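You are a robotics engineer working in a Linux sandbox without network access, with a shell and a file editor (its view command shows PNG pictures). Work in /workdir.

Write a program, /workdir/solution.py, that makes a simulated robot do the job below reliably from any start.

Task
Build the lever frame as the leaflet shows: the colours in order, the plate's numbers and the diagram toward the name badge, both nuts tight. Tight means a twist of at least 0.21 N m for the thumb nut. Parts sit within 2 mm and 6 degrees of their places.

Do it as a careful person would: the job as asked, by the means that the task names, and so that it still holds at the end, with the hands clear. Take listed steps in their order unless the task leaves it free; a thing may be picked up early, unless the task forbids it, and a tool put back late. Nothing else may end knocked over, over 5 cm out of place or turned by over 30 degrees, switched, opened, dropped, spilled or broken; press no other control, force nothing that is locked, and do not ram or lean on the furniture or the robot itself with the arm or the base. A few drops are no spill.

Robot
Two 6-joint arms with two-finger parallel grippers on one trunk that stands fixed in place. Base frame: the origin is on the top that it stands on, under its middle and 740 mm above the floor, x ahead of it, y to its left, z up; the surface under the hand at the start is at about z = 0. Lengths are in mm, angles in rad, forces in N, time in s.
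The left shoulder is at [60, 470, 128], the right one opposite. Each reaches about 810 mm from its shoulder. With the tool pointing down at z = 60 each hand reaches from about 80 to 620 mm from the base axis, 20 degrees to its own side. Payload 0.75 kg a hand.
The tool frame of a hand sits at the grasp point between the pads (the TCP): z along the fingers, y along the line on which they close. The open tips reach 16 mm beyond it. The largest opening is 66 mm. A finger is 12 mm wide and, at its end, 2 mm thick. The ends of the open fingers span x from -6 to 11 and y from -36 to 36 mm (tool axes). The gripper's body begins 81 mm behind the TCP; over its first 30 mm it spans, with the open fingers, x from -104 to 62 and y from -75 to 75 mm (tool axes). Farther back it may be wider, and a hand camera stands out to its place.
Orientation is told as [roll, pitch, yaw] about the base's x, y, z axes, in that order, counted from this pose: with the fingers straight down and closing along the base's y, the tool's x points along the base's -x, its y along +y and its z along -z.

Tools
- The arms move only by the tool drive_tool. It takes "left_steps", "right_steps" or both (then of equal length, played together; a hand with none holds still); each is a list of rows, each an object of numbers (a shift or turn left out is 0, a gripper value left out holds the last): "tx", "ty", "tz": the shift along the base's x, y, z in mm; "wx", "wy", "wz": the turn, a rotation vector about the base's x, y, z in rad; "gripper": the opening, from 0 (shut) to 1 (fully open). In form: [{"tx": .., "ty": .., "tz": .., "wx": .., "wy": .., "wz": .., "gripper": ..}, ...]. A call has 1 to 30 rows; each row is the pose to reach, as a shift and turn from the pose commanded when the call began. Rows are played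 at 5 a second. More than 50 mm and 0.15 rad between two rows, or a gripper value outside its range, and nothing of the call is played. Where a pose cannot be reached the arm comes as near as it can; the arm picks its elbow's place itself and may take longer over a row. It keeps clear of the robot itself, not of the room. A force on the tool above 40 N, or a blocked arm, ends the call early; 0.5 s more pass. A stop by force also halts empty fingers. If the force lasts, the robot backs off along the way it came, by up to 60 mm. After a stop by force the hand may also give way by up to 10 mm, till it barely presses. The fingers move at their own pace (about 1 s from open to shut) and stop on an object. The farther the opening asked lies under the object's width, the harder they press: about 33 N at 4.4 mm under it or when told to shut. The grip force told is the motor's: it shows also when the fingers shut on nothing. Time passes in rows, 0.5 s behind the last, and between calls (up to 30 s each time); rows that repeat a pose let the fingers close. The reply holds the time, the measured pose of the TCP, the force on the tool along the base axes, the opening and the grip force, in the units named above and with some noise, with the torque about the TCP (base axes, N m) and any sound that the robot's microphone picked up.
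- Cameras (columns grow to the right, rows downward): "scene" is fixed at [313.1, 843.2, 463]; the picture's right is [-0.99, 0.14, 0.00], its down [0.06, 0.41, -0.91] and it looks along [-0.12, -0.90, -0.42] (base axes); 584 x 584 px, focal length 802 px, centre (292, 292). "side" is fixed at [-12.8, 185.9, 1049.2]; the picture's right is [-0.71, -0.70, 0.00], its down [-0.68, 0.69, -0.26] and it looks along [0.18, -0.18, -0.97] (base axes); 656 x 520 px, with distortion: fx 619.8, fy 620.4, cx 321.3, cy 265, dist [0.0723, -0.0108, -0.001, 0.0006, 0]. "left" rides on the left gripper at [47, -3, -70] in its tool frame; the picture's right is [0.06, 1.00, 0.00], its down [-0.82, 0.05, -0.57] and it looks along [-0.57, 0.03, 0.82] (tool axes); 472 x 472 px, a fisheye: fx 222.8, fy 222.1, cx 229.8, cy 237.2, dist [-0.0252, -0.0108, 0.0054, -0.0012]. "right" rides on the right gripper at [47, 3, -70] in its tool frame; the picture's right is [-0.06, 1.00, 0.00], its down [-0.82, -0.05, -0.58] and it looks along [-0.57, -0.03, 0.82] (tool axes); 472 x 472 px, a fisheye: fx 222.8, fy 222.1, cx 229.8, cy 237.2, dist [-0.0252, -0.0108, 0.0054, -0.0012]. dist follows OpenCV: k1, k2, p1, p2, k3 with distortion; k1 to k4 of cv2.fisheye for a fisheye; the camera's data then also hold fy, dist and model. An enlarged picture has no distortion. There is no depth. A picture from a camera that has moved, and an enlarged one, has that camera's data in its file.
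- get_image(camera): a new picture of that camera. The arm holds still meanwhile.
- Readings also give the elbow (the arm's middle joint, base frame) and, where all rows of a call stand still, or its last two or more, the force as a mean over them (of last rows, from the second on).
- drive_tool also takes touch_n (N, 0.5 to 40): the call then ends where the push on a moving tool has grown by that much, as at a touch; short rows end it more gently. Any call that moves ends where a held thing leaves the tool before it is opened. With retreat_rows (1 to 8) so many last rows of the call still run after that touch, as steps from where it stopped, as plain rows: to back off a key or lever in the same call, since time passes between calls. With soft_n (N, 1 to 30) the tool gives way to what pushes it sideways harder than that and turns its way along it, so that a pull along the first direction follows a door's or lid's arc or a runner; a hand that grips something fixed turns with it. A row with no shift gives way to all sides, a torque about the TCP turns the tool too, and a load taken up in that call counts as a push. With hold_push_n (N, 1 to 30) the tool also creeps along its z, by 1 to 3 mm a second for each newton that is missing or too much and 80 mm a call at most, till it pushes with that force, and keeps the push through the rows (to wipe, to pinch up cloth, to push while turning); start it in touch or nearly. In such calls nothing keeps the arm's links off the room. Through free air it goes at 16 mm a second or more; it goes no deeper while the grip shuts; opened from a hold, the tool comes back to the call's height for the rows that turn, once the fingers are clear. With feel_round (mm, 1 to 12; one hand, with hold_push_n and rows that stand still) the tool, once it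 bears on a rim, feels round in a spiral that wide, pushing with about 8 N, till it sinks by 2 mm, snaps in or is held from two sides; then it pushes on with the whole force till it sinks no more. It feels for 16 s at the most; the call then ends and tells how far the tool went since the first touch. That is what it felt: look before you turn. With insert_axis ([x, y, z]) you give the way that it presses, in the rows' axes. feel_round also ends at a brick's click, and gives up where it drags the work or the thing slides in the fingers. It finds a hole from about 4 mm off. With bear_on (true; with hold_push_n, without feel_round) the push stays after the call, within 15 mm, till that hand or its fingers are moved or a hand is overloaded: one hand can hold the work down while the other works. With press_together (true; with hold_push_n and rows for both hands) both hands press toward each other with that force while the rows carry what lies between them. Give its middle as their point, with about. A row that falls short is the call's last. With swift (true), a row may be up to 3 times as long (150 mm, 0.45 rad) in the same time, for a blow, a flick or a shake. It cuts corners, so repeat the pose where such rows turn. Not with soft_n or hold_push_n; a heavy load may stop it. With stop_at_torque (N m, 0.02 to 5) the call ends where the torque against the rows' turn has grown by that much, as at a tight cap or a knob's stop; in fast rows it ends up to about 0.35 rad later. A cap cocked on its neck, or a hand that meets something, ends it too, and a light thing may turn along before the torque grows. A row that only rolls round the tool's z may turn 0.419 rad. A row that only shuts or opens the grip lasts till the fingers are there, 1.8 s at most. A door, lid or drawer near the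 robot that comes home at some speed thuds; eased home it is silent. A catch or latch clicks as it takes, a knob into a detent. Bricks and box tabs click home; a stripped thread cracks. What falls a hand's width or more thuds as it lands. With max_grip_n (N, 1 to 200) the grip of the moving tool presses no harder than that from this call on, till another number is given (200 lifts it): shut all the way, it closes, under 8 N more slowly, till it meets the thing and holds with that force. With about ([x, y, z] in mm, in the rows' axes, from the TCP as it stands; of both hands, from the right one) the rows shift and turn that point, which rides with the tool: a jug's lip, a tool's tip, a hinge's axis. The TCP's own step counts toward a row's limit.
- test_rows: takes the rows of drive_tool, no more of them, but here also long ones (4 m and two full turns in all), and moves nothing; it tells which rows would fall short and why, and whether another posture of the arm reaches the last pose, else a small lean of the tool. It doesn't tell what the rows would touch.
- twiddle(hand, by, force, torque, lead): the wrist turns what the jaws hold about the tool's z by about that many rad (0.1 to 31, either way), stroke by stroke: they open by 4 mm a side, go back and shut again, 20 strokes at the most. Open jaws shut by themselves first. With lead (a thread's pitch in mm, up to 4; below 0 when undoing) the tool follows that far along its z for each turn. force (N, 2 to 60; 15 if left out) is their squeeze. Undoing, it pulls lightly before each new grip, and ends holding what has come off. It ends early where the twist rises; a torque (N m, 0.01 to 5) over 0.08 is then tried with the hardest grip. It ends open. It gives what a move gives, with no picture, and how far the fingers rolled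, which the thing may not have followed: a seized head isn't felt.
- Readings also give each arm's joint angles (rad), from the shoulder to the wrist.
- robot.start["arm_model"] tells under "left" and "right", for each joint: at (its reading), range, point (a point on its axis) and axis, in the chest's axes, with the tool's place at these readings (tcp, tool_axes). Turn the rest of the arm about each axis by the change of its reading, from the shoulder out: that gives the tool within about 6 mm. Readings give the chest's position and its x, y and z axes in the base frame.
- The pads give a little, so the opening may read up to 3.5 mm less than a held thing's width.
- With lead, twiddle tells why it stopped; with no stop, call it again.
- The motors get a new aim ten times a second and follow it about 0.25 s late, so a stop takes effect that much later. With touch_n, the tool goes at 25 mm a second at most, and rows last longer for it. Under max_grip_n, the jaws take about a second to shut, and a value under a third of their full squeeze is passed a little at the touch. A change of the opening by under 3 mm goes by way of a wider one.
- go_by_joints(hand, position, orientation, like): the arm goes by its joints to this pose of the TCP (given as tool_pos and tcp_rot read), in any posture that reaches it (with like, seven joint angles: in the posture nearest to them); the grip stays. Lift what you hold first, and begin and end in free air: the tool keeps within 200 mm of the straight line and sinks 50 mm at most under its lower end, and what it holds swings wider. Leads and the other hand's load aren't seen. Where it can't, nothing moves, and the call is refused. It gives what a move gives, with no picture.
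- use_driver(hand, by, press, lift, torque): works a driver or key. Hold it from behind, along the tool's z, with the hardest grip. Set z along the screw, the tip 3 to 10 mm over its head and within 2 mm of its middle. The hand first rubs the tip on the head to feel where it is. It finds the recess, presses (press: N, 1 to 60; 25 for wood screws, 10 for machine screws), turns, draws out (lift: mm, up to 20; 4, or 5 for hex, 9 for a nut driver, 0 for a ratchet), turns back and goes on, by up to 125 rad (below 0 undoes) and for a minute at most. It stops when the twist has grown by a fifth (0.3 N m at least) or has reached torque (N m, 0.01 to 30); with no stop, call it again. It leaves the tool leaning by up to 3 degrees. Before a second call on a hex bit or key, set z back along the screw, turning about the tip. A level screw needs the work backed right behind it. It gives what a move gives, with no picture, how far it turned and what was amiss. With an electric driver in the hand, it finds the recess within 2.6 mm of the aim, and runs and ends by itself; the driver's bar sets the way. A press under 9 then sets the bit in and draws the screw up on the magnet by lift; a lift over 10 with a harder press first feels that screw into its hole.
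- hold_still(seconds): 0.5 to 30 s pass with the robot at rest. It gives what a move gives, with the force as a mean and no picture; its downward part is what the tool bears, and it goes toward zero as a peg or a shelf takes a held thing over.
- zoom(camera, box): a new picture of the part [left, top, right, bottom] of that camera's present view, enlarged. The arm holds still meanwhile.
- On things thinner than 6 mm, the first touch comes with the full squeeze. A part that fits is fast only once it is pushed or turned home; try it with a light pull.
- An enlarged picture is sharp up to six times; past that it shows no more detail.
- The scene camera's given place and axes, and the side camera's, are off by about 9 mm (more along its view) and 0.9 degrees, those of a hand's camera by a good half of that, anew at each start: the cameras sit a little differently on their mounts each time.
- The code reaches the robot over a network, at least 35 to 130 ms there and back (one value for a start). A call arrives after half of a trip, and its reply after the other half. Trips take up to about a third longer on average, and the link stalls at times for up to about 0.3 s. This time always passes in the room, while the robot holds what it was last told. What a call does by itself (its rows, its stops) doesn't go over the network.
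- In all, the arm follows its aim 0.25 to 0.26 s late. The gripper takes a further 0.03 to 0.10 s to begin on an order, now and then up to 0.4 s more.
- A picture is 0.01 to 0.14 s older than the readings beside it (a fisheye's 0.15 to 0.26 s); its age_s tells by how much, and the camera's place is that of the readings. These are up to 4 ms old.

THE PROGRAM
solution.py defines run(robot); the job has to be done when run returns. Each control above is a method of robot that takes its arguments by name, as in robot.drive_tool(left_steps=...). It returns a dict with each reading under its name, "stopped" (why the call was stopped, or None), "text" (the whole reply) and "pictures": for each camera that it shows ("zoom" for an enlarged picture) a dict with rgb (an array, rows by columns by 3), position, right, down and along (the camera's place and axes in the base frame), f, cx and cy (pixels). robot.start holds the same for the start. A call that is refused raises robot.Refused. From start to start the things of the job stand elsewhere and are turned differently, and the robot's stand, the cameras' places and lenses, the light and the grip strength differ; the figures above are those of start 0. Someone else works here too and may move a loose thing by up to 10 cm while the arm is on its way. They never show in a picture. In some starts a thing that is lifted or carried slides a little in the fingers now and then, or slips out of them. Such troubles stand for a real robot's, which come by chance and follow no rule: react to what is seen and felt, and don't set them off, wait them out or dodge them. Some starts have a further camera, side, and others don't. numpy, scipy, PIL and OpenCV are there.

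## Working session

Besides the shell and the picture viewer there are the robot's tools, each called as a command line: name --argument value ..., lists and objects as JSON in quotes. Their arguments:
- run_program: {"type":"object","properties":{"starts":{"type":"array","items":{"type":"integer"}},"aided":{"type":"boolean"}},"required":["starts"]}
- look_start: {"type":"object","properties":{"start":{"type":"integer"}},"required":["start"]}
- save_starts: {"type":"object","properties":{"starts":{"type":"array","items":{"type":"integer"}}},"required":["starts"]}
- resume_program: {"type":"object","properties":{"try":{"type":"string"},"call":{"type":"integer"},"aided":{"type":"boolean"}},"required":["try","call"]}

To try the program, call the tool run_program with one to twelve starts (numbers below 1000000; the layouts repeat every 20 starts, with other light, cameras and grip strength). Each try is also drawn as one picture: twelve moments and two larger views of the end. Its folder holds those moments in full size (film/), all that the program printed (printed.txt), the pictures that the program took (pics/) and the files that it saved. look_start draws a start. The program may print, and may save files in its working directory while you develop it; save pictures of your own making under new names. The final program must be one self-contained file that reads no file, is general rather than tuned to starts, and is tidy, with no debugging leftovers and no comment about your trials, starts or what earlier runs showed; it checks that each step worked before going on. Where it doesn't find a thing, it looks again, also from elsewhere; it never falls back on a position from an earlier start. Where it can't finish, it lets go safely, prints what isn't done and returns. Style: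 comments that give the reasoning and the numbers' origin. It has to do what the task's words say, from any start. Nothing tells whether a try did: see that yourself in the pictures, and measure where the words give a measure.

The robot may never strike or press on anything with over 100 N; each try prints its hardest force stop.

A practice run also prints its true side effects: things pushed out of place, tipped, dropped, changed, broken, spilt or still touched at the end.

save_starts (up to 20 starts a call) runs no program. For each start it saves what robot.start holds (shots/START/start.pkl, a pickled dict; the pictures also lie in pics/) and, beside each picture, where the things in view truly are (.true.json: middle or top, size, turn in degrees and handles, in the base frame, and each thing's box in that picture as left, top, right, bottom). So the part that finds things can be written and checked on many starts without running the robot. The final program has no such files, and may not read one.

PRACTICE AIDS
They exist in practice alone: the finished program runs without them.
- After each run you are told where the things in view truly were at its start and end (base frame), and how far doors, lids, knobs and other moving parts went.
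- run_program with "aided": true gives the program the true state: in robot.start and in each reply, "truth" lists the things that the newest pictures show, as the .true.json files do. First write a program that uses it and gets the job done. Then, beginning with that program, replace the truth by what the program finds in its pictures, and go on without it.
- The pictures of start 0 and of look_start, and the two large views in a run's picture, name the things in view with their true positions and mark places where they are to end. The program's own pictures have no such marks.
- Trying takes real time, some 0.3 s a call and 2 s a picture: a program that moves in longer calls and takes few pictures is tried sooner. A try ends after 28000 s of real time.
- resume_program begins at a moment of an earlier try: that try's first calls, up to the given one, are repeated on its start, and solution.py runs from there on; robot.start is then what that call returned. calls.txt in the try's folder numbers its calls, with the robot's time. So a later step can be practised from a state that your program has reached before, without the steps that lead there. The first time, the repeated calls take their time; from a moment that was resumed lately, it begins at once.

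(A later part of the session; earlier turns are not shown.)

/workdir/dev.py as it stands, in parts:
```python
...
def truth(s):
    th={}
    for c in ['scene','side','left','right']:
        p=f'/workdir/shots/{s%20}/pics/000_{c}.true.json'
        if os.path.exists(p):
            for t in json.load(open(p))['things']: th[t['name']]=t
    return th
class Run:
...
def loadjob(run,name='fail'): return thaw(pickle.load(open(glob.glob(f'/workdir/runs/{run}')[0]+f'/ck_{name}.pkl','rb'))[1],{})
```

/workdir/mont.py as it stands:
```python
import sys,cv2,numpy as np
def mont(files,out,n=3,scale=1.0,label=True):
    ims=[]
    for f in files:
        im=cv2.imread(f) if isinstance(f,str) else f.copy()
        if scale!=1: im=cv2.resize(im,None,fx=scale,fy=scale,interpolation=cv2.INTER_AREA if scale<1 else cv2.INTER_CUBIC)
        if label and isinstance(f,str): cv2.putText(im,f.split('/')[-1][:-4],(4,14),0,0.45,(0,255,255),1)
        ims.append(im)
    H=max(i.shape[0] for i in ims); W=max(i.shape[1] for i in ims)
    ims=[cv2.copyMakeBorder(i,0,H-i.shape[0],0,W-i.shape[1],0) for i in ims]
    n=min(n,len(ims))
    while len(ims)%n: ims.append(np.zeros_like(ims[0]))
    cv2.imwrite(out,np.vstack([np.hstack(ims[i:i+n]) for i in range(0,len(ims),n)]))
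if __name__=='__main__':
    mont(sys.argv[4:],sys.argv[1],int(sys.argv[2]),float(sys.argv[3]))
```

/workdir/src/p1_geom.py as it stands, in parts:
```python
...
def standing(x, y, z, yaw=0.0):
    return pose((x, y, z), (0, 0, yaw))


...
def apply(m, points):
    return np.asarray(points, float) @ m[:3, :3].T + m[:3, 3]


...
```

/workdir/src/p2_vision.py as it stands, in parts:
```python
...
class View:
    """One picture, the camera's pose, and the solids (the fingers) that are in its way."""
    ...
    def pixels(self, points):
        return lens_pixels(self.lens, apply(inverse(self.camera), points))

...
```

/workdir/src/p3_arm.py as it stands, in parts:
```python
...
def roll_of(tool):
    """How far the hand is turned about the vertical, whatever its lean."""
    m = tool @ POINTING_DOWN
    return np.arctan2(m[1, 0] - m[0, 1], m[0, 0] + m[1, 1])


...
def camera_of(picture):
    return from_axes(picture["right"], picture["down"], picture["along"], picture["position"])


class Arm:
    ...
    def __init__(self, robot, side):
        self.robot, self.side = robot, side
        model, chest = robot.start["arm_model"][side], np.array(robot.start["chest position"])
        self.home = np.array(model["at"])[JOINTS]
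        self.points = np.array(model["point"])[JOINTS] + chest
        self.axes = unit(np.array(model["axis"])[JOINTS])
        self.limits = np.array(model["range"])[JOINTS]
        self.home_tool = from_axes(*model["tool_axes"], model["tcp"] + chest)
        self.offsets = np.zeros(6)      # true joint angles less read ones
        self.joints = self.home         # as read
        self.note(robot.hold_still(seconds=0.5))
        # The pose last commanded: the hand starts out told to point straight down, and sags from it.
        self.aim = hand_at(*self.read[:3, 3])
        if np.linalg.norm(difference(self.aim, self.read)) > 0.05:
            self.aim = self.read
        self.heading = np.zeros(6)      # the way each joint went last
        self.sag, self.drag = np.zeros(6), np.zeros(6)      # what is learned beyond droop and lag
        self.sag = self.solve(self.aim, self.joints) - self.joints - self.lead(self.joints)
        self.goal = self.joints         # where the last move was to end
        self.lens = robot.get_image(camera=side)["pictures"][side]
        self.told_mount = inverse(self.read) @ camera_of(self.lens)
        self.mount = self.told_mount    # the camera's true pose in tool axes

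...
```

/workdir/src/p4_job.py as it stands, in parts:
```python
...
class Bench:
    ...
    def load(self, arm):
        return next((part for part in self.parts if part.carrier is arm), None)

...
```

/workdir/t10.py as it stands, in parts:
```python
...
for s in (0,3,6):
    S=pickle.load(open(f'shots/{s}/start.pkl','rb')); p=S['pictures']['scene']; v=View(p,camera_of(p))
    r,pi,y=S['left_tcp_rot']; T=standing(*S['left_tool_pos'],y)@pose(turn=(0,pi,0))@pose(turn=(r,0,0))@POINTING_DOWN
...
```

```bash
cd /workdir && sed -n '/STEP 12/,/STEP 13/p' runs/024_start18/printed.txt | grep -v base | cut -c1-90 | head -48 | paste - - | column -t -s$'\t' | cut -c1-170; grep TRUTH runs/024_start14/printed.txt | head -1; python3 - <<'E'
from dev import *
r=Run('024_start18')
last=None
for n,tr in r.truth:
    if 515<n<612:
        p=[(t['centre'],t['yaw'],t['tilt']) for t in tr if 'nut' in t['name'] and t['centre'][1]<0]
        if p and p!=last: print(n,p[0],end='; '); last=p
print()
# the column
import json
for c,px in (('side',(398,338)),('scene',(459,330))):
    d=json.load(open(f'start0/pics/000_{c}.json')); f=d.get('f') or d.get('fx')
    ray=np.array(d['along'])+np.array(d['right'])*(px[0]-d['cx'])/f+np.array(d['down'])*(px[1]-d['cy'])/f
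    p=np.array(d['position']); print(c,p-ray*p[2]/ray[2])
E
```

```text
[440 739s] TRUTH [('lever frame base', [286.0, 59.0, 36.0], -82.0, 0), ('thumb nut', [252.0, 177.0, 64.0], 47.0, 0), ('thumb nut', [220.0, -311.0, 13.0], 85.0, 0)] thought [ 198. -396. 6. 0. 0. -0.]
516 ([256.0, -62.0, 72.0], -167.0, 0); 526 ([256.0, -62.0, 72.0], 121.0, 0); 528 ([252.0, -64.0, 72.0], 64.0, 0); 529 ([250.0, -63.0, 72.0], 83.0, 0); 530 ([250.0, -63.0, 71.0], 30.0, 0); 531 ([250.0, -63.0, 71.0], 31.0, 0); 532 ([250.0, -63.0, 71.0], -15.0, 0); 533 ([250.0, -63.0, 71.0], -14.0, 0); 534 ([250.0, -63.0, 71.0], -59.0, 0); 535 ([250.0, -63.0, 71.0], -58.0, 0); 536 ([251.0, -63.0, 71.0], -104.0, 0); 537 ([251.0, -63.0, 71.0], -103.0, 0); 538 ([251.0, -63.0, 71.0], -149.0, 0); 539 ([251.0, -63.0, 71.0], -148.0, 0); 540 ([251.0, -63.0, 71.0], 165.0, 0); 541 ([251.0, -63.0, 71.0], 166.0, 0); 542 ([251.0, -63.0, 70.0], 121.0, 0); 544 ([251.0, -63.0, 70.0], 75.0, 0); 551 ([251.0, -63.0, 70.0], 30.0, 0); 552 ([251.0, -63.0, 70.0], 29.0, 0); 553 ([249.0, -64.0, 70.0], -29.0, 0); 554 ([249.0, -64.0, 70.0], -31.0, 0); 561 ([249.0, -64.0, 70.0], -32.0, 0); 562 ([249.0, -64.0, 70.0], -34.0, 0); 563 ([249.0, -64.0, 70.0], -37.0, 0); 564 ([249.0, -64.0, 70.0], -40.0, 0); 565 ([249.0, -64.0, 70.0], -43.0, 0); 566 ([249.0, -64.0, 70.0], -46.0, 0); 567 ([249.0, -64.0, 70.0], -49.0, 0); 568 ([249.0, -64.0, 70.0], -52.0, 0); 569 ([249.0, -64.0, 70.0], -55.0, 0); 570 ([249.0, -64.0, 70.0], -58.0, 0); 571 ([249.0, -64.0, 70.0], -61.0, 0); 572 ([249.0, -64.0, 70.0], -64.0, 0); 573 ([249.0, -64.0, 70.0], -67.0, 0); 574 ([249.0, -64.0, 70.0], -70.0, 0); 575 ([249.0, -64.0, 70.0], -72.0, 0); 576 ([249.0, -64.0, 70.0], -76.0, 0); 577 ([249.0, -64.0, 70.0], -78.0, 0); 578 ([249.0, -65.0, 70.0], -81.0, 0); 579 ([249.0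, -64.0, 70.0], -85.0, 0); 580 ([249.0, -65.0, 70.0], -87.0, 0); 581 ([249.0, -65.0, 70.0], -90.0, 0); 582 ([249.0, -65.0, 70.0], -91.0, 0); 586 ([249.0, -65.0, 70.0], -151.0, 0); 588 ([249.0, -65.0, 69.0], 164.0, 0); 590 ([249.0, -65.0, 69.0], 119.0, 0); 592 ([248.0, -65.0, 69.0], 74.0, 0); 594 ([248.0, -65.0, 69.0], 30.0, 0); 596 ([248.0, -65.0, 69.0], -16.0, 0); 598 ([248.0, -65.0, 69.0], -61.0, 0); 600 ([248.0, -65.0, 68.0], -106.0, 0); 602 ([248.0, -65.0, 68.0], -150.0, 0); 603 ([248.0, -65.0, 68.0], -151.0, 0); 604 ([248.0, -65.0, 68.0], 164.0, 0); 611 ([248.0, -65.0, 68.0], 119.0, 0); 
side [  1.42 -14.53   0.  ]
scene [-16.09 -12.26   0.  ]bash: column: command not found
```

```bash
cd /workdir && python3 - <<'E'
from dev import *
ims=[]
for s in range(20):
    st=pickle.load(open(f'shots/{s}/start.pkl','rb')); th=truth(s); t=th['lever frame leaflet']
    p=st['pictures']['left']; v=View(p,camera_of(p))
    # rectify the leaflet's face
    P=standing(*t['centre'][:2],0,np.radians(t['yaw']))
    u,w=np.meshgrid(np.linspace(-210,30,320),np.linspace(1,0,200))
    pts=apply(P,np.stack([u,-85+170*w,10+256*w],-1))
    im=cv2.remap(p['rgb'],v.pixels(pts).astype(np.float32),None,cv2.INTER_CUBIC)[:,:,::-1].copy()
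    cv2.putText(im,str(s),(4,16),0,0.6,(0,255,255),2); ims.append(im)
mont(ims,'/tmp/m.png',5)
E
```

```text
(no output)
```

View /tmp/m.png

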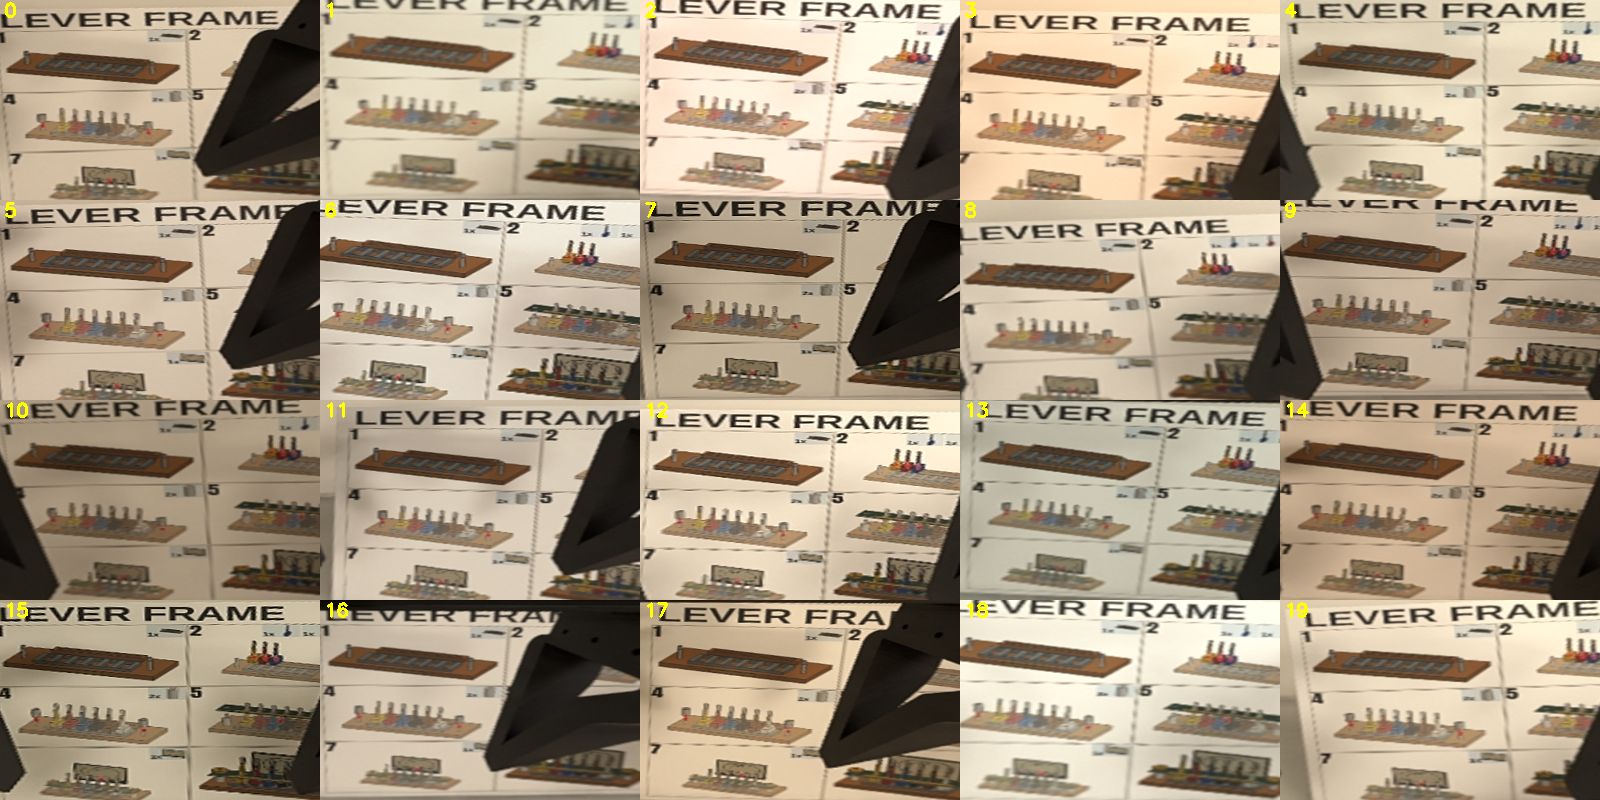

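```bash
cd /workdir && sed -n '/STEP 12/,/STEP 13/p' runs/024_start18/printed.txt | cut -c1-90 | head -24; sed -n '518,532p' runs/024_start18/calls.txt | tr '\n' ';'
```

```text
[520 886s] STEP 12 tighten
[526 897s]  s 0.03 27.5 [ 2.2 0.1 -1.5 -0.9 4. -0.7]
[528 903s]  s 0.03 27.3 [ 3.4 1.9 5.4 -0.7 4.7 -1.1]
[530 909s]  s -0.01 27.4 [ 4. 3.7 1.2 -0.9 4.8 -1.3]
[532 916s]  s 0.02 27.2 [ 4.5 3.7 0.3 -0.7 5. -1.1]
[534 922s]  s 0.02 27.5 [ 3.9 3.3 -0.1 -0.9 4.4 -1.4]
[536 928s]  s 0.05 27.5 [ 3.7 3.5 0.5 -0.8 4.7 -1.5]
[538 934s]  s 0.0 27.6 [ 3.8 3.5 -0.6 -1. 4.5 -1.1]
[540 940s]  s 0.01 27.3 [ 3.8 3.4 0.1 -0.7 4.7 -1.2]
[542 946s]  s 0.04 27.6 [ 3.8 3.2 0.1 -0.8 4.7 -1.3]
[544 952s]  s 0.02 27.8 [ 4. 3.2 -0.4 -0.9 4.7 -1.1]
[548 957s]  base 0.75 [ 1.8 -2. -1.5 0. 0.4 -0.4]
[548 957s] CONFIRM nut 0.86 [0.4 2.1 1. 0.9 0.7 8.9] 1.3
[548 957s] nut z 66.0
[551 964s]  s 0.06 27.5 [ 2.3 1.8 -2.4 -0.8 4.4 -1. ]
[553 970s]  s 0.17 27.7 [ 2.6 2.2 6. -0.4 4.6 -1.7]
[556 971s]  base 0.9 [ 1.6 -2.8 1.1 0. -0.3 -0.4]
[556 971s] CONFIRM nut 0.85 [ 0.2 -0. -2.7 0.5 -0. -5.5] -2.6
[556 971s] nut z 63.2
[561 978s]  t 30 0.03 29.0 [-0.3 0.5 -0.8 -0.1 -0. -0.1]
[562 979s]  t 27 0.03 29.0 [-0.3 0.5 -0.8 0. 0. -0.5]
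[563 980s]  t 24 0.05 29.0 [-0.2 0.5 -0.8 0.1 0.1 -0.5]
[564 981s]  t 21 0.04 29.0 [-0.4 0.6 -0.6 -0.2 0.5 -0.6]
[565 982s]  t 19 0.05 29.0 [-0.3 0.5 -0.6 -0.4 0.5 -0.9]
518 886.5 s drive_tool;519 886.7 s zoom;520 886.8 s get_image;521 889.0 s drive_tool;522 890.2 s drive_tool;523 891.3 s drive_tool;524 892.5 s drive_tool;525 893.6 s drive_tool;526 896.9 s drive_tool;527 899.5 s drive_tool;528 902.8 s drive_tool;529 905.4 s drive_tool;530 908.7 s drive_tool;531 911.5 s drive_tool;532 915.5 s drive_tool;
```

```bash
cd /workdir && sed -n '/STEP 12/,/STEP 13/p' runs/024_start18/printed.txt | cut -c1-70 | sed -n '24,48p'; python3 - <<'E'
from dev import *
r=Run('024_start18')
for n,name,k,out in r.replies:
    if n in (525,526,527,528,529,530,580,581,586,588):
        print(n,out['time'],out['right_joint angles'],out['right_tool_pos'],out['right_tcp_rot'],out['right_ft_force'],out['right_ft_torque'],[l for l in out['text'].split('\n') if not l.startswith(('left','right','chest','time'))])
j=loadjob('024_start18','step12'); print(j.right.limits, j.right.offsets)
E
```

```text
[565 982s]  t 19 0.05 29.0 [-0.3 0.5 -0.6 -0.4 0.5 -0.9]
[566 982s]  t 16 0.0 28.9 [-0.2 0.5 -0.6 -0.2 0.6 -0.4]
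[567 983s]  t 13 0.05 28.9 [-0.1 0.4 -1. -0.5 1.1 -1.1]
[568 984s]  t 10 0.06 28.9 [-0.1 0.3 -1. -0.6 1.1 -0.8]
[569 985s]  t 7 0.04 28.9 [-0.1 0.2 -1. -0.7 1.2 -1. ]
[570 986s]  t 4 0.02 28.9 [-0.2 0.4 -0.9 -0.9 1.3 -1. ]
[571 987s]  t 1 0.05 28.9 [-0.2 0.4 -0.8 -0.8 1.9 -0.6]
[572 988s]  t -2 0.02 28.9 [-0.2 0.4 -0.8 -1. 2. -1. ]
[573 988s]  t -4 0.1 28.9 [ 0. 0.1 -1. -1. 2. -0.9]
[574 989s]  t -7 0.03 28.9 [-0. 0.1 -0.9 -1. 2.4 -0.8]
[575 990s]  t -10 0.02 28.9 [ 0. 0. -0.9 -1. 2.4 -1.1]
[576 991s]  t -13 0.07 28.9 [-0.4 -0.1 -0.7 -1.1 2.8 -1. ]
[577 992s]  t -16 0.05 28.9 [-0.3 -0. -0.6 -1. 2.8 -0.9]
[578 993s]  t -19 0.04 28.9 [-0.4 -0.1 -0.6 -1.2 3.4 -1.1]
[579 994s]  t -22 0.04 28.9 [-0.4 -0.1 -0.6 -1. 3.4 -0.7]
[580 994s]  t -24 0.02 28.6 [-0.4 -0.1 -0.6 -1. 3.7 -1.1]
[581 995s]  t -27 0.03 28.6 [-0.3 -0.2 -0.6 -1. 3.8 -1.1]
[584 998s]  base 0.9 [ 0.5 1.2 0. -0.1 -0.1 -0.3]
[584 998s] CONFIRM nut 0.88 [ 0.1 0.1 -0.2 0.2 -0. -6.1] -0.1
[584 998s] nut z 63.1
[586 1004s]  s -0.01 27.6 [-0.2 0.5 -0.3 -1. 3.8 -0.8]
[588 1010s]  s 0.04 27.4 [ 2.2 0.7 1.3 -0.7 4.5 -0.8]
[590 1016s]  s 0.06 27.2 [ 2.7 0.6 0.9 -0.8 4.5 -1. ]
[592 1022s]  s 0.03 27.4 [ 2. 0.4 0.7 -0.9 4.6 -0.9]
[594 1028s]  s 0.04 27.6 [ 2.4 0.6 0.6 -1. 4.7 -1.4]
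525 893.6 [1.134, 0.391, 0.0, 1.522, -0.003, 1.203, -0.794] [253.6, -55.8, 82.5] [-0.021, -0.017, 1.93] [-2.1, -3.2, -0.9] [0.08, -0.05, 0.02] []
526 896.9 [1.117, 0.433, 0.0, 1.452, 0.026, 1.304, 0.218] [255.5, -57.8, 83.4] [0.014, 0.05, 0.89] [-2.2, -3.0, -4.6] [0.1, -0.09, 0.03] []
527 899.5 [1.136, 0.408, 0.0, 1.515, -0.005, 1.208, -0.784] [253.6, -55.9, 76.5] [-0.01, -0.005, 1.92] [1.7, 4.7, -1.1] [-0.05, 0.04, -0.01] []
528 902.8 [1.122, 0.445, 0.0, 1.456, 0.024, 1.299, 0.218] [253.3, -57.6, 76.5] [0.011, 0.061, 0.897] [-1.9, -1.6, -5.5] [0.13, -0.16, 0.03] []
529 905.4 [1.136, 0.405, 0.0, 1.513, -0.002, 1.213, -0.784] [253.0, -55.2, 78.4] [-0.009, -0.007, 1.921] [1.1, 3.4, -1.1] [-0.01, -0.03, -0.03] []
530 908.7 [1.124, 0.442, 0.0, 1.449, 0.028, 1.312, 0.216] [251.5, -57.0, 80.7] [0.014, 0.063, 0.901] [-1.6, -4.5, -5.0] [0.12, -0.05, -0.01] []
580 994.5 [1.129, 0.424, 0.0, 1.477, 0.023, 1.281, 0.143] [249.9, -57.9, 80.2] [0.016, 0.042, 0.979] [-0.3, 0.8, 0.2] [0.21, -0.08, 0.02] []
581 995.3 [1.127, 0.424, 0.0, 1.477, 0.028, 1.283, 0.19] [250.1, -58.1, 80.2] [0.017, 0.045, 0.929] [0.0, 0.0, -0.9] [0.04, -0.17, 0.03] []
586 1003.7 [1.126, 0.426, 0.0, 1.475, 0.031, 1.283, 0.244] [250.2, -58.2, 80.0] [0.017, 0.047, 0.871] [1.7, 1.5, -0.7] [0.19, -0.1, -0.01] []
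588 1010.0 [1.127, 0.428, 0.0, 1.478, 0.028, 1.29, 0.248] [248.5, -60.0, 78.3] [0.012, 0.058, 0.871] [-2.1, -3.7, -5.6] [0.08, -0.1, 0.04] []
[[-3.05  3.05]
 [-1.82  1.22]
 [ 0.03  3.11]
 [-3.05  3.05]
 [-1.83  2.2 ]
 [-3.05  3.05]] [-0.01  0.    0.    0.    0.02 -0.03]
```

```bash
cd /workdir && python3 - <<'E'
from dev import *
r=Run('024_start18')
for m in r.moves:
    if m['side']=='right' and (255<m['n']<330 or 470<m['n']<530 or 678<m['n']<706):
        print(m['n'],'yaw %4.0f'%np.degrees(roll_of(m['tool'])),'off',np.round(np.r_[m['off'][:3],np.degrees(m['off'][3:])],1),'sag',np.round(m['sag']*1000).astype(int),'aim-j',np.round((m['aim']-m['joints'])*1000).astype(int))
E
```

```text
258 yaw   81 off [-0.3 -0.2  1.5  0.1  0.2  0.3] sag [  6  25  12  -7 -26  13] aim-j [  3  -4  18 -11 -29  15]
259 yaw   81 off [ 0.5  1.1 -0.6  0.2 -0.3  0. ] sag [  5  24  12  -5 -23  12] aim-j [  2  -6   6  -6 -21  12]
260 yaw   81 off [ 0.7 -0.2  1.  -0.1 -0.2  0. ] sag [  5  25  13  -4 -23  12] aim-j [  2 -36  19  -3 -25  12]
261 yaw   82 off [-3.   1.6  0.3  0.1 -0.1  0.5] sag [  2  25  12  -3 -22  13] aim-j [  2  -4   5  -3 -21  14]
262 yaw   81 off [-1.  -0.1 -0.2 -0.1  0.2 -0.2] sag [  2  25  12  -4 -24  12] aim-j [  1  -5   6  -5 -25  11]
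263 yaw   81 off [-0.3 -0.5 -0.5 -0.1  0.  -0. ] sag [  2  25  11  -4 -23  11] aim-j [  1  -4   3  -4 -23  11]
264 yaw   81 off [-0.5 -0.5 -0.2 -0.1  0.2 -0.3] sag [  2  25  11  -5 -24  10] aim-j [  4  -5   3  -7 -26   7]
265 yaw   81 off [ 0.4 -0.1 -0.4 -0.  -0.1 -0.1] sag [  2  25  11  -5 -24   9] aim-j [  4  -5   3  -5 -25   7]
266 yaw   81 off [-1.1 -1.2  0.6 -0.  -0.1 -0. ] sag [  2  25  11  -5 -24   9] aim-j [  2   1  10  -3 -22   6]
269 yaw   81 off [-1.5 -1.   2.1  0.4 -0.1  0. ] sag [  2  25  11  -5 -24   9] aim-j [  2   8   3  -6 -15   8]
273 yaw   81 off [ 1.1  2.1  3.6  0.6 -0.3 -0.1] sag [  2  25  18  -4 -24   8] aim-j [  3  -6  16  -4 -23   7]
277 yaw    1 off [-2.7 -3.4 -0.6 -0.3  0.3  0.3] sag [  4  29  13  -4 -27  12] aim-j [  4   8  15  -3 -32  17]
279 yaw   14 off [-3.2 -2.9  0.2 -0.1  0.2  0.3] sag [  4  35   8  -5 -30  15] aim-j [  6  29   8  -4 -35  16]
280 yaw   14 off [-2.2 -2.3 -0.6 -0.2  0.2  0. ] sag [  4  37   4  -4 -31  14] aim-j [  1  28  -7  -2 -34  13]
281 yaw   14 off [-0.6 -0.9 -0.6 -0.2  0.2 -0. ] sag [  4  36   3  -4 -31  15] aim-j [  3  26  -7  -3 -34  15]
282 yaw   14 off [ 1.2  1.   0.9  0.2 -0.1 -0.1] sag [  5  37   5  -5 -31  15] aim-j [  8  26  -2  -4 -35  15]
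283 yaw   14 off [-2.4 -1.2 -1.4 -0.2  0.2 -0.1] sag [  3  37   2  -5 -31  13] aim-j [  4  26   6  -3 -33   9]
284 yaw   14 off [-1.7 -0.8 -1.  -0.2  0.2  0.2] sag [  2  36   1  -5 -31  14] aim-j [  0  26  -7  -4 -34  13]
285 yaw   13 off [ 0.9  0.4  0.6  0.1 -0.1 -0. ] sag [  3  36   2  -5 -31  15] aim-j [  3  26  -4  -5 -35  15]
286 yaw   13 off [ 0.7  0.3  0.5 -0.  -0.1 -0.1] sag [  3  36   3  -5 -32  14] aim-j [  4  25  11  -3 -36  12]
288 yaw   13 off [ 0.2  0.5  1.  -0.   0.1  0. ] sag [  3  36   4  -5 -34  14] aim-j [  4  11  -1  -4 -34  13]
289 yaw   13 off [-0.3 -0.4 -0.   0.   0.1 -0.1] sag [  4  37   4  -6 -35  14] aim-j [  5  12  -2  -5 -33  13]
290 yaw   14 off [0. 0. 0. 0. 0. 0.] sag [ 0 18  0  0  0  0] aim-j [0 0 0 0 0 0]
291 yaw   14 off [-2.2 -2.6 -3.5 -0.  -0.1 -0.1] sag [ 0 22 -9  1  6 -1] aim-j [  0   0 -24   1  14  -2]
296 yaw  -13 off [ 0.3 -1.5  0.1 -0.4  0.3 -0.3] sag [ 3 20 -8  1  2 -1] aim-j [ 3  7 -1  3 -4 -1]
298 yaw    1 off [-0.7 -0.2  0.7 -0.2 -0.   0.2] sag [ 1 22 -8  3 -1 -3] aim-j [ 1 12 -2  6 -5 -6]
300 yaw    2 off [-0.2 -0.4 -0.9 -0.1  0.   0. ] sag [ 0 21 -8  4  0 -4] aim-j [  2  -5 -15   6   4  -5]
301 yaw    2 off [-0.1 -0.4 -0.9 -0.1  0.   0. ] sag [ 0 20 -9  4  2 -4] aim-j [ -2  -6 -17   7   6  -5]
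302 yaw   90 off [-1.7 -0.7  3.7  0.7  0.6 -0.1] sag [  2  27 -16  -3   6  -1] aim-j [  5   6 -28  -8  12   2]
304 yaw   90 off [-0.7  1.4  2.6  0.2  0.1  0.2] sag [  1  29 -13  -4   4   0] aim-j [ 3  1 -4 -7 -1  4]
305 yaw   90 off [ 2.3  0.2  0.5  0.3  0.  -0.2] sag [  3  29 -13  -5   5   2] aim-j [ 4  1 -8 -7  6  4]
306 yaw   90 off [ 1.8 -0.5 -0.1 -0.1 -0.  -0.2] sag [  5  29 -13  -4   5   1] aim-j [ 7  0 -7 -6  3  3]
307 yaw   90 off [ 0.4  0.2  2.1 -0.   0.2  0.2] sag [  5  29 -13  -4   5   1] aim-j [  8   1  -2 -10  -5  10]
309 yaw   90 off [-0.1 -0.1  0.5  0.1 -0.1  0. ] sag [  4  30 -14  -4   5   1] aim-j [  6 -28 -20  -6   7   2]
310 yaw   -0 off [ 1.9  1.1 -1.  -0.3 -0.1 -0.1] sag [  3  25 -11  -2   6  -1] aim-j [  0 -13 -15   2   9  -1]
476 yaw  -11 off [ 0.2  0.7  1.  -0.4  0.2  0.1] sag [-1 23 -8  0  2 -5] aim-j [ -7   1   1   4  -5 -10]
478 yaw  -16 off [ 0.6 -0.3 14.  -0.3  0.2  0.7] sag [ -1  45   7   2 -38   0] aim-j [ -3  57  28   6 -79   6]
479 yaw  -15 off [-0.8 -0.1  5.8  0.2 -0.   0.4] sag [ -1  55  10   2 -49   4] aim-j [  2  59   8   2 -64  10]
480 yaw  -16 off [ 1.9 -0.   6.4 -0.4  0.5  0.2] sag [  0  58  19   3 -66   5] aim-j [ -1  34  35   5 -91   9]
481 yaw  -16 off [ 0.8  1.   0.5 -0.2  0.4 -0. ] sag [ -1  54  23   3 -69   4] aim-j [ -1  44  18   5 -79   4]
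482 yaw  -16 off [ 0.9  0.8  2.1 -1.   1.5  0.5] sag [ -3  46  33   4 -83   4] aim-j [  -7   11   55    8 -108    5]
483 yaw  -16 off [ 0.8  0.7  2.  -1.   1.5  0.5] sag [ -5  37  43   6 -97   4] aim-j [ -11   -6   69   11 -122    5]
484 yaw  -16 off [ 0.7  0.6  1.9 -1.   1.5  0.5] sag [  -7   29   53    7 -111    4] aim-j [ -15  -15   78   13 -135    5]
485 yaw  -16 off [ 0.5  0.6  1.8 -1.   1.5  0.5] sag [  -9   20   62    9 -124    4] aim-j [ -18  -23   87   14 -149    5]
486 yaw  -16 off [ 0.5  0.5  1.8 -1.   1.5  0.5] sag [ -11   12   71   10 -138    4] aim-j [ -19  -31   97   16 -162    5]
488 yaw  -16 off [ 5.1  2.6  0.9 -0.3  0.7 -0. ] sag [ -11    0   82   10 -141    4] aim-j [ -15  -49   87   13 -142    6]
489 yaw  -15 off [-0.1  2.3 -2.3 -0.1  0.4  0.7] sag [ -16   -8   83    9 -137    6] aim-j [ -16  -48   83   11 -133   10]
490 yaw   82 off [ 9.7  3.7 -0.7  0.2 -4.1  0.6] sag [ -21  -10   83   42 -120   -1] aim-j [ -24  -34   81   72 -101  -10]
491 yaw   82 off [ 6.7  2.7  5.   0.5 -2.5  0. ] sag [ -23   -9   88   56 -116   -6] aim-j [ -29  -32   99   80 -111  -14]
494 yaw   81 off [ 3.5  0.3  3.3 -0.  -1.7 -0.5] sag [ -25   -7   89   68 -114  -15] aim-j [ -33  -61   99   88 -112  -30]
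495 yaw   81 off [ 1.9 -1.4  0.   0.  -0.8 -0.5] sag [ -25   -5   85   73 -110  -19] aim-j [ -30  -26   90   83 -105  -29]
496 yaw   82 off [-1.   1.2 -0.3  0.   0.   0.2] sag [ -27   -6   86   72 -110  -19] aim-j [ -23  -30   82   75 -107  -21]
497 yaw   81 off [ 0.7 -1.5 -1.8 -0.2 -0.   0. ] sag [ -26   -6   84   73 -109  -19] aim-j [ -29  -30   86   78 -104  -20]
498 yaw   82 off [-0.1 -0.1  1.2  0.1 -0.2  0. ] sag [ -26   -4   84   74 -109  -19] aim-j [ -24  -58   79   78 -104  -22]
499 yaw   81 off [ 1.6  0.3  0.5  0.3 -0.3 -0.1] sag [ -25   -3   83   75 -106  -19] aim-j [-27 -28  78  79 -98 -21]
500 yaw   82 off [-0.6  1.   0.7  0.1 -0.1 -0.1] sag [ -27   -4   84   76 -107  -21] aim-j [ -26  -28   90   80 -103  -25]
501 yaw   82 off [-1.   0.5 -0.4 -0.  -0.1  0.1] sag [ -28   -4   84   76 -106  -22] aim-j [ -31  -28   89   80 -101  -25]
502 yaw   82 off [-1.   0.4 -0.3  0.  -0.   0.1] sag [ -29   -4   83   76 -105  -22] aim-j [ -32  -28   88   79 -101  -24]
503 yaw   81 off [ 1.3  1.3  7.4  0.9 -0.5 -0.2] sag [ -29   -4   83   76 -105  -22] aim-j [ -31  -15   93   81 -110  -28]
505 yaw   81 off [ 1.6 -0.5  1.5  0.1 -0.2 -0.1] sag [ -29   -4   83   76 -105  -22] aim-j [ -29  -56   79   82 -102  -24]
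506 yaw   82 off [ 1.   0.7  0.8  0.  -0.1  0.1] sag [ -28   -5   86   77 -107  -21] aim-j [ -25  -32   85   80 -105  -18]
509 yaw   81 off [ 2.4  0.7  2.6  0.8 -0.2 -0.3] sag [ -26   -2   85   76 -103  -21] aim-j [ -27  -52   87   71 -100  -19]
510 yaw   81 off [ 2.1  0.7  2.   0.2 -0.4 -0.1] sag [ -26   -2   88   78 -104  -21] aim-j [ -23  -53   93   77 -104  -20]
511 yaw   82 off [ 0.4  1.1  1.6  0.1 -0.2 -0. ] sag [ -26   -2   90   78 -105  -22] aim-j [ -25  -54   98   78 -107  -22]
512 yaw   82 off [-0.7 -0.6 -0.1 -0.  -0.   0. ] sag [ -27   -1   88   79 -104  -23] aim-j [ -26  -27   92   79 -104  -23]
513 yaw   82 off [-0.6 -0.2 -1.  -0.  -0.   0. ] sag [ -27   -1   87   79 -103  -23] aim-j [ -29  -28   80   79 -102  -23]
514 yaw   82 off [-0.5 -0.2 -0.4 -0.1  0.   0.1] sag [ -27   -1   86   79 -103  -23] aim-j [ -29  -28   80   79 -103  -23]
515 yaw   82 off [-0.4 -0.1 -0.3 -0.1  0.   0. ] sag [ -28   -1   86   79 -103  -23] aim-j [ -30  -29   80   79 -103  -23]
516 yaw   82 off [-0.9 -0.5  0.9  0.2 -0.1 -0. ] sag [ -28   -1   86   79 -103  -23] aim-j [-31 -22  85  79 -98 -25]
521 yaw  111 off [ 0.2 -2.7 -7.5  0.7 -1.2 -0.7] sag [-29   4  68  84 -81 -31] aim-j [-32 -17  47  93 -49 -42]
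522 yaw  111 off [-1.1 -2.3 -4.8  0.7 -0.5 -0.2] sag [-29   8  54  85 -66 -33] aim-j [-33  -7  32  90 -42 -38]
523 yaw  111 off [ 2.3  3.9 14.   2.5 -1.4 -0. ] sag [-29  21  53  87 -58 -33] aim-j [-33 -21  40  91 -42 -36]
524 yaw  111 off [ 1.2  0.3  2.6  0.9 -0.5  0. ] sag [-29  26  49  87 -51 -32] aim-j [-32   2  31  91 -37 -33]
525 yaw  112 off [-0.  -0.2  0.3  0.4 -0.1  0.2] sag [-28  28  46  87 -48 -31] aim-j [-25   5  31  89 -39 -29]
680 yaw   85 off [ 6.7  0.9  1.4 -0.2 -2.7 -4.3] sag [-36  28  47  90 -25 -55] aim-j [-46  34  34  97  16 -87]
682 yaw   86 off [ 0.6  0.7  2.1  0.2 -2.1 -2.6] sag [-40  44  31  85   3 -67] aim-j [-47  47  17  83  31 -81]
683 yaw   87 off [-1.   0.2 -0.8 -0.1 -1.  -1.5] sag [-42  52  21  84  18 -74] aim-j [-49  46   2  81  42 -85]
684 yaw   88 off [ 1.4  0.3 -1.   0.  -0.5 -0.4] sag [-43  52  19  83  24 -74] aim-j [-49  43   5  78  37 -76]
685 yaw   88 off [-1.2 -0.7  2.9  0.  -0.6 -0.2] sag [-43  58  16  83  26 -74] aim-j [-48  18  23  81  32 -77]
686 yaw   88 off [ 0.8 -0.8 -0.8  0.2 -0.5 -0.6] sag [-42  59  13  81  31 -73] aim-j [-45  46   0  75  44 -74]
687 yaw   89 off [-2.3  1.7  1.4  0.1 -0.   0.4] sag [-44  62  12  81  30 -73] aim-j [-43  22  21  77  32 -73]
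688 yaw   88 off [ 0.3  0.8 -0.3  0.1 -0.   0. ] sag [-45  61  12  80  31 -73] aim-j [-47  44   3  76  34 -73]
690 yaw   88 off [ 3.2  0.7  1.4 -0.2 -0.1  0.3] sag [-45  58  19  83  28 -74] aim-j [-49  12  19  84  27 -76]
691 yaw   88 off [ 0.8  1.1 -0.   0.1 -0.2 -0.1] sag [-46  57  19  81  31 -74] aim-j [-50  12  16  79  34 -73]
692 yaw   79 off [ 14.6 -12.3 -14.1  -5.7   1.3   0.7] sag [-33  27  60 102 -30 -72] aim-j [-16 -31  96 122 -89 -70]
693 yaw   77 off [ 8.5 -5.6 -3.7 -2.8  0.3 -0.5] sag [-28  17  78 119 -53 -84] aim-j [ -25  -60  110  145  -90 -103]
696 yaw   78 off [ 4.2 -5.8  3.  -1.3 -0.5 -0.8] sag [-27  20  81 133 -61 -96] aim-j [ -24  -48   96  158  -78 -116]
697 yaw   78 off [ 5.1 -2.6  2.4 -0.2 -0.2 -0.8] sag [ -24   20   83  137  -63 -101] aim-j [ -17    0   98  147  -70 -111]
698 yaw   78 off [ 5.5  2.6  2.6  0.4 -0.4 -0.6] sag [ -22   17   91  140  -63 -105] aim-j [ -15   -9   92  146  -66 -112]
699 yaw   78 off [-1.   1.6  3.7 -0.  -0.4  0.4] sag [ -24   17   96  142  -66 -106] aim-j [ -21  -48  105  150  -75 -109]
700 yaw   78 off [ 0.5 -1.2 -2.4 -0.2  0.2 -0.1] sag [ -23   16   94  142  -66 -105] aim-j [ -25   -9   99  145  -70 -106]
701 yaw   78 off [-0.5 -2.5 -3.7 -0.6  0.1  0. ] sag [ -23   17   90  144  -66 -105] aim-j [ -25  -48   91  150  -70 -107]
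702 yaw   79 off [ 0.1 -2.7 -3.6 -0.5  0.3 -0.2] sag [ -22   17   87  145  -66 -105] aim-j [ -18  -48   79  148  -70 -107]
703 yaw   79 off [-0.8  0.2  0.7 -0.2 -0.4  0.2] sag [ -23   17   87  148  -67 -106] aim-j [ -22  -46   82  157  -72 -110]
704 yaw   79 off [ 1.4 -0.6 14.8  1.4  0.3 -0.6] sag [ -23   17   87  148  -67 -106] aim-j [ -14   13   90  130  -83 -108]
```

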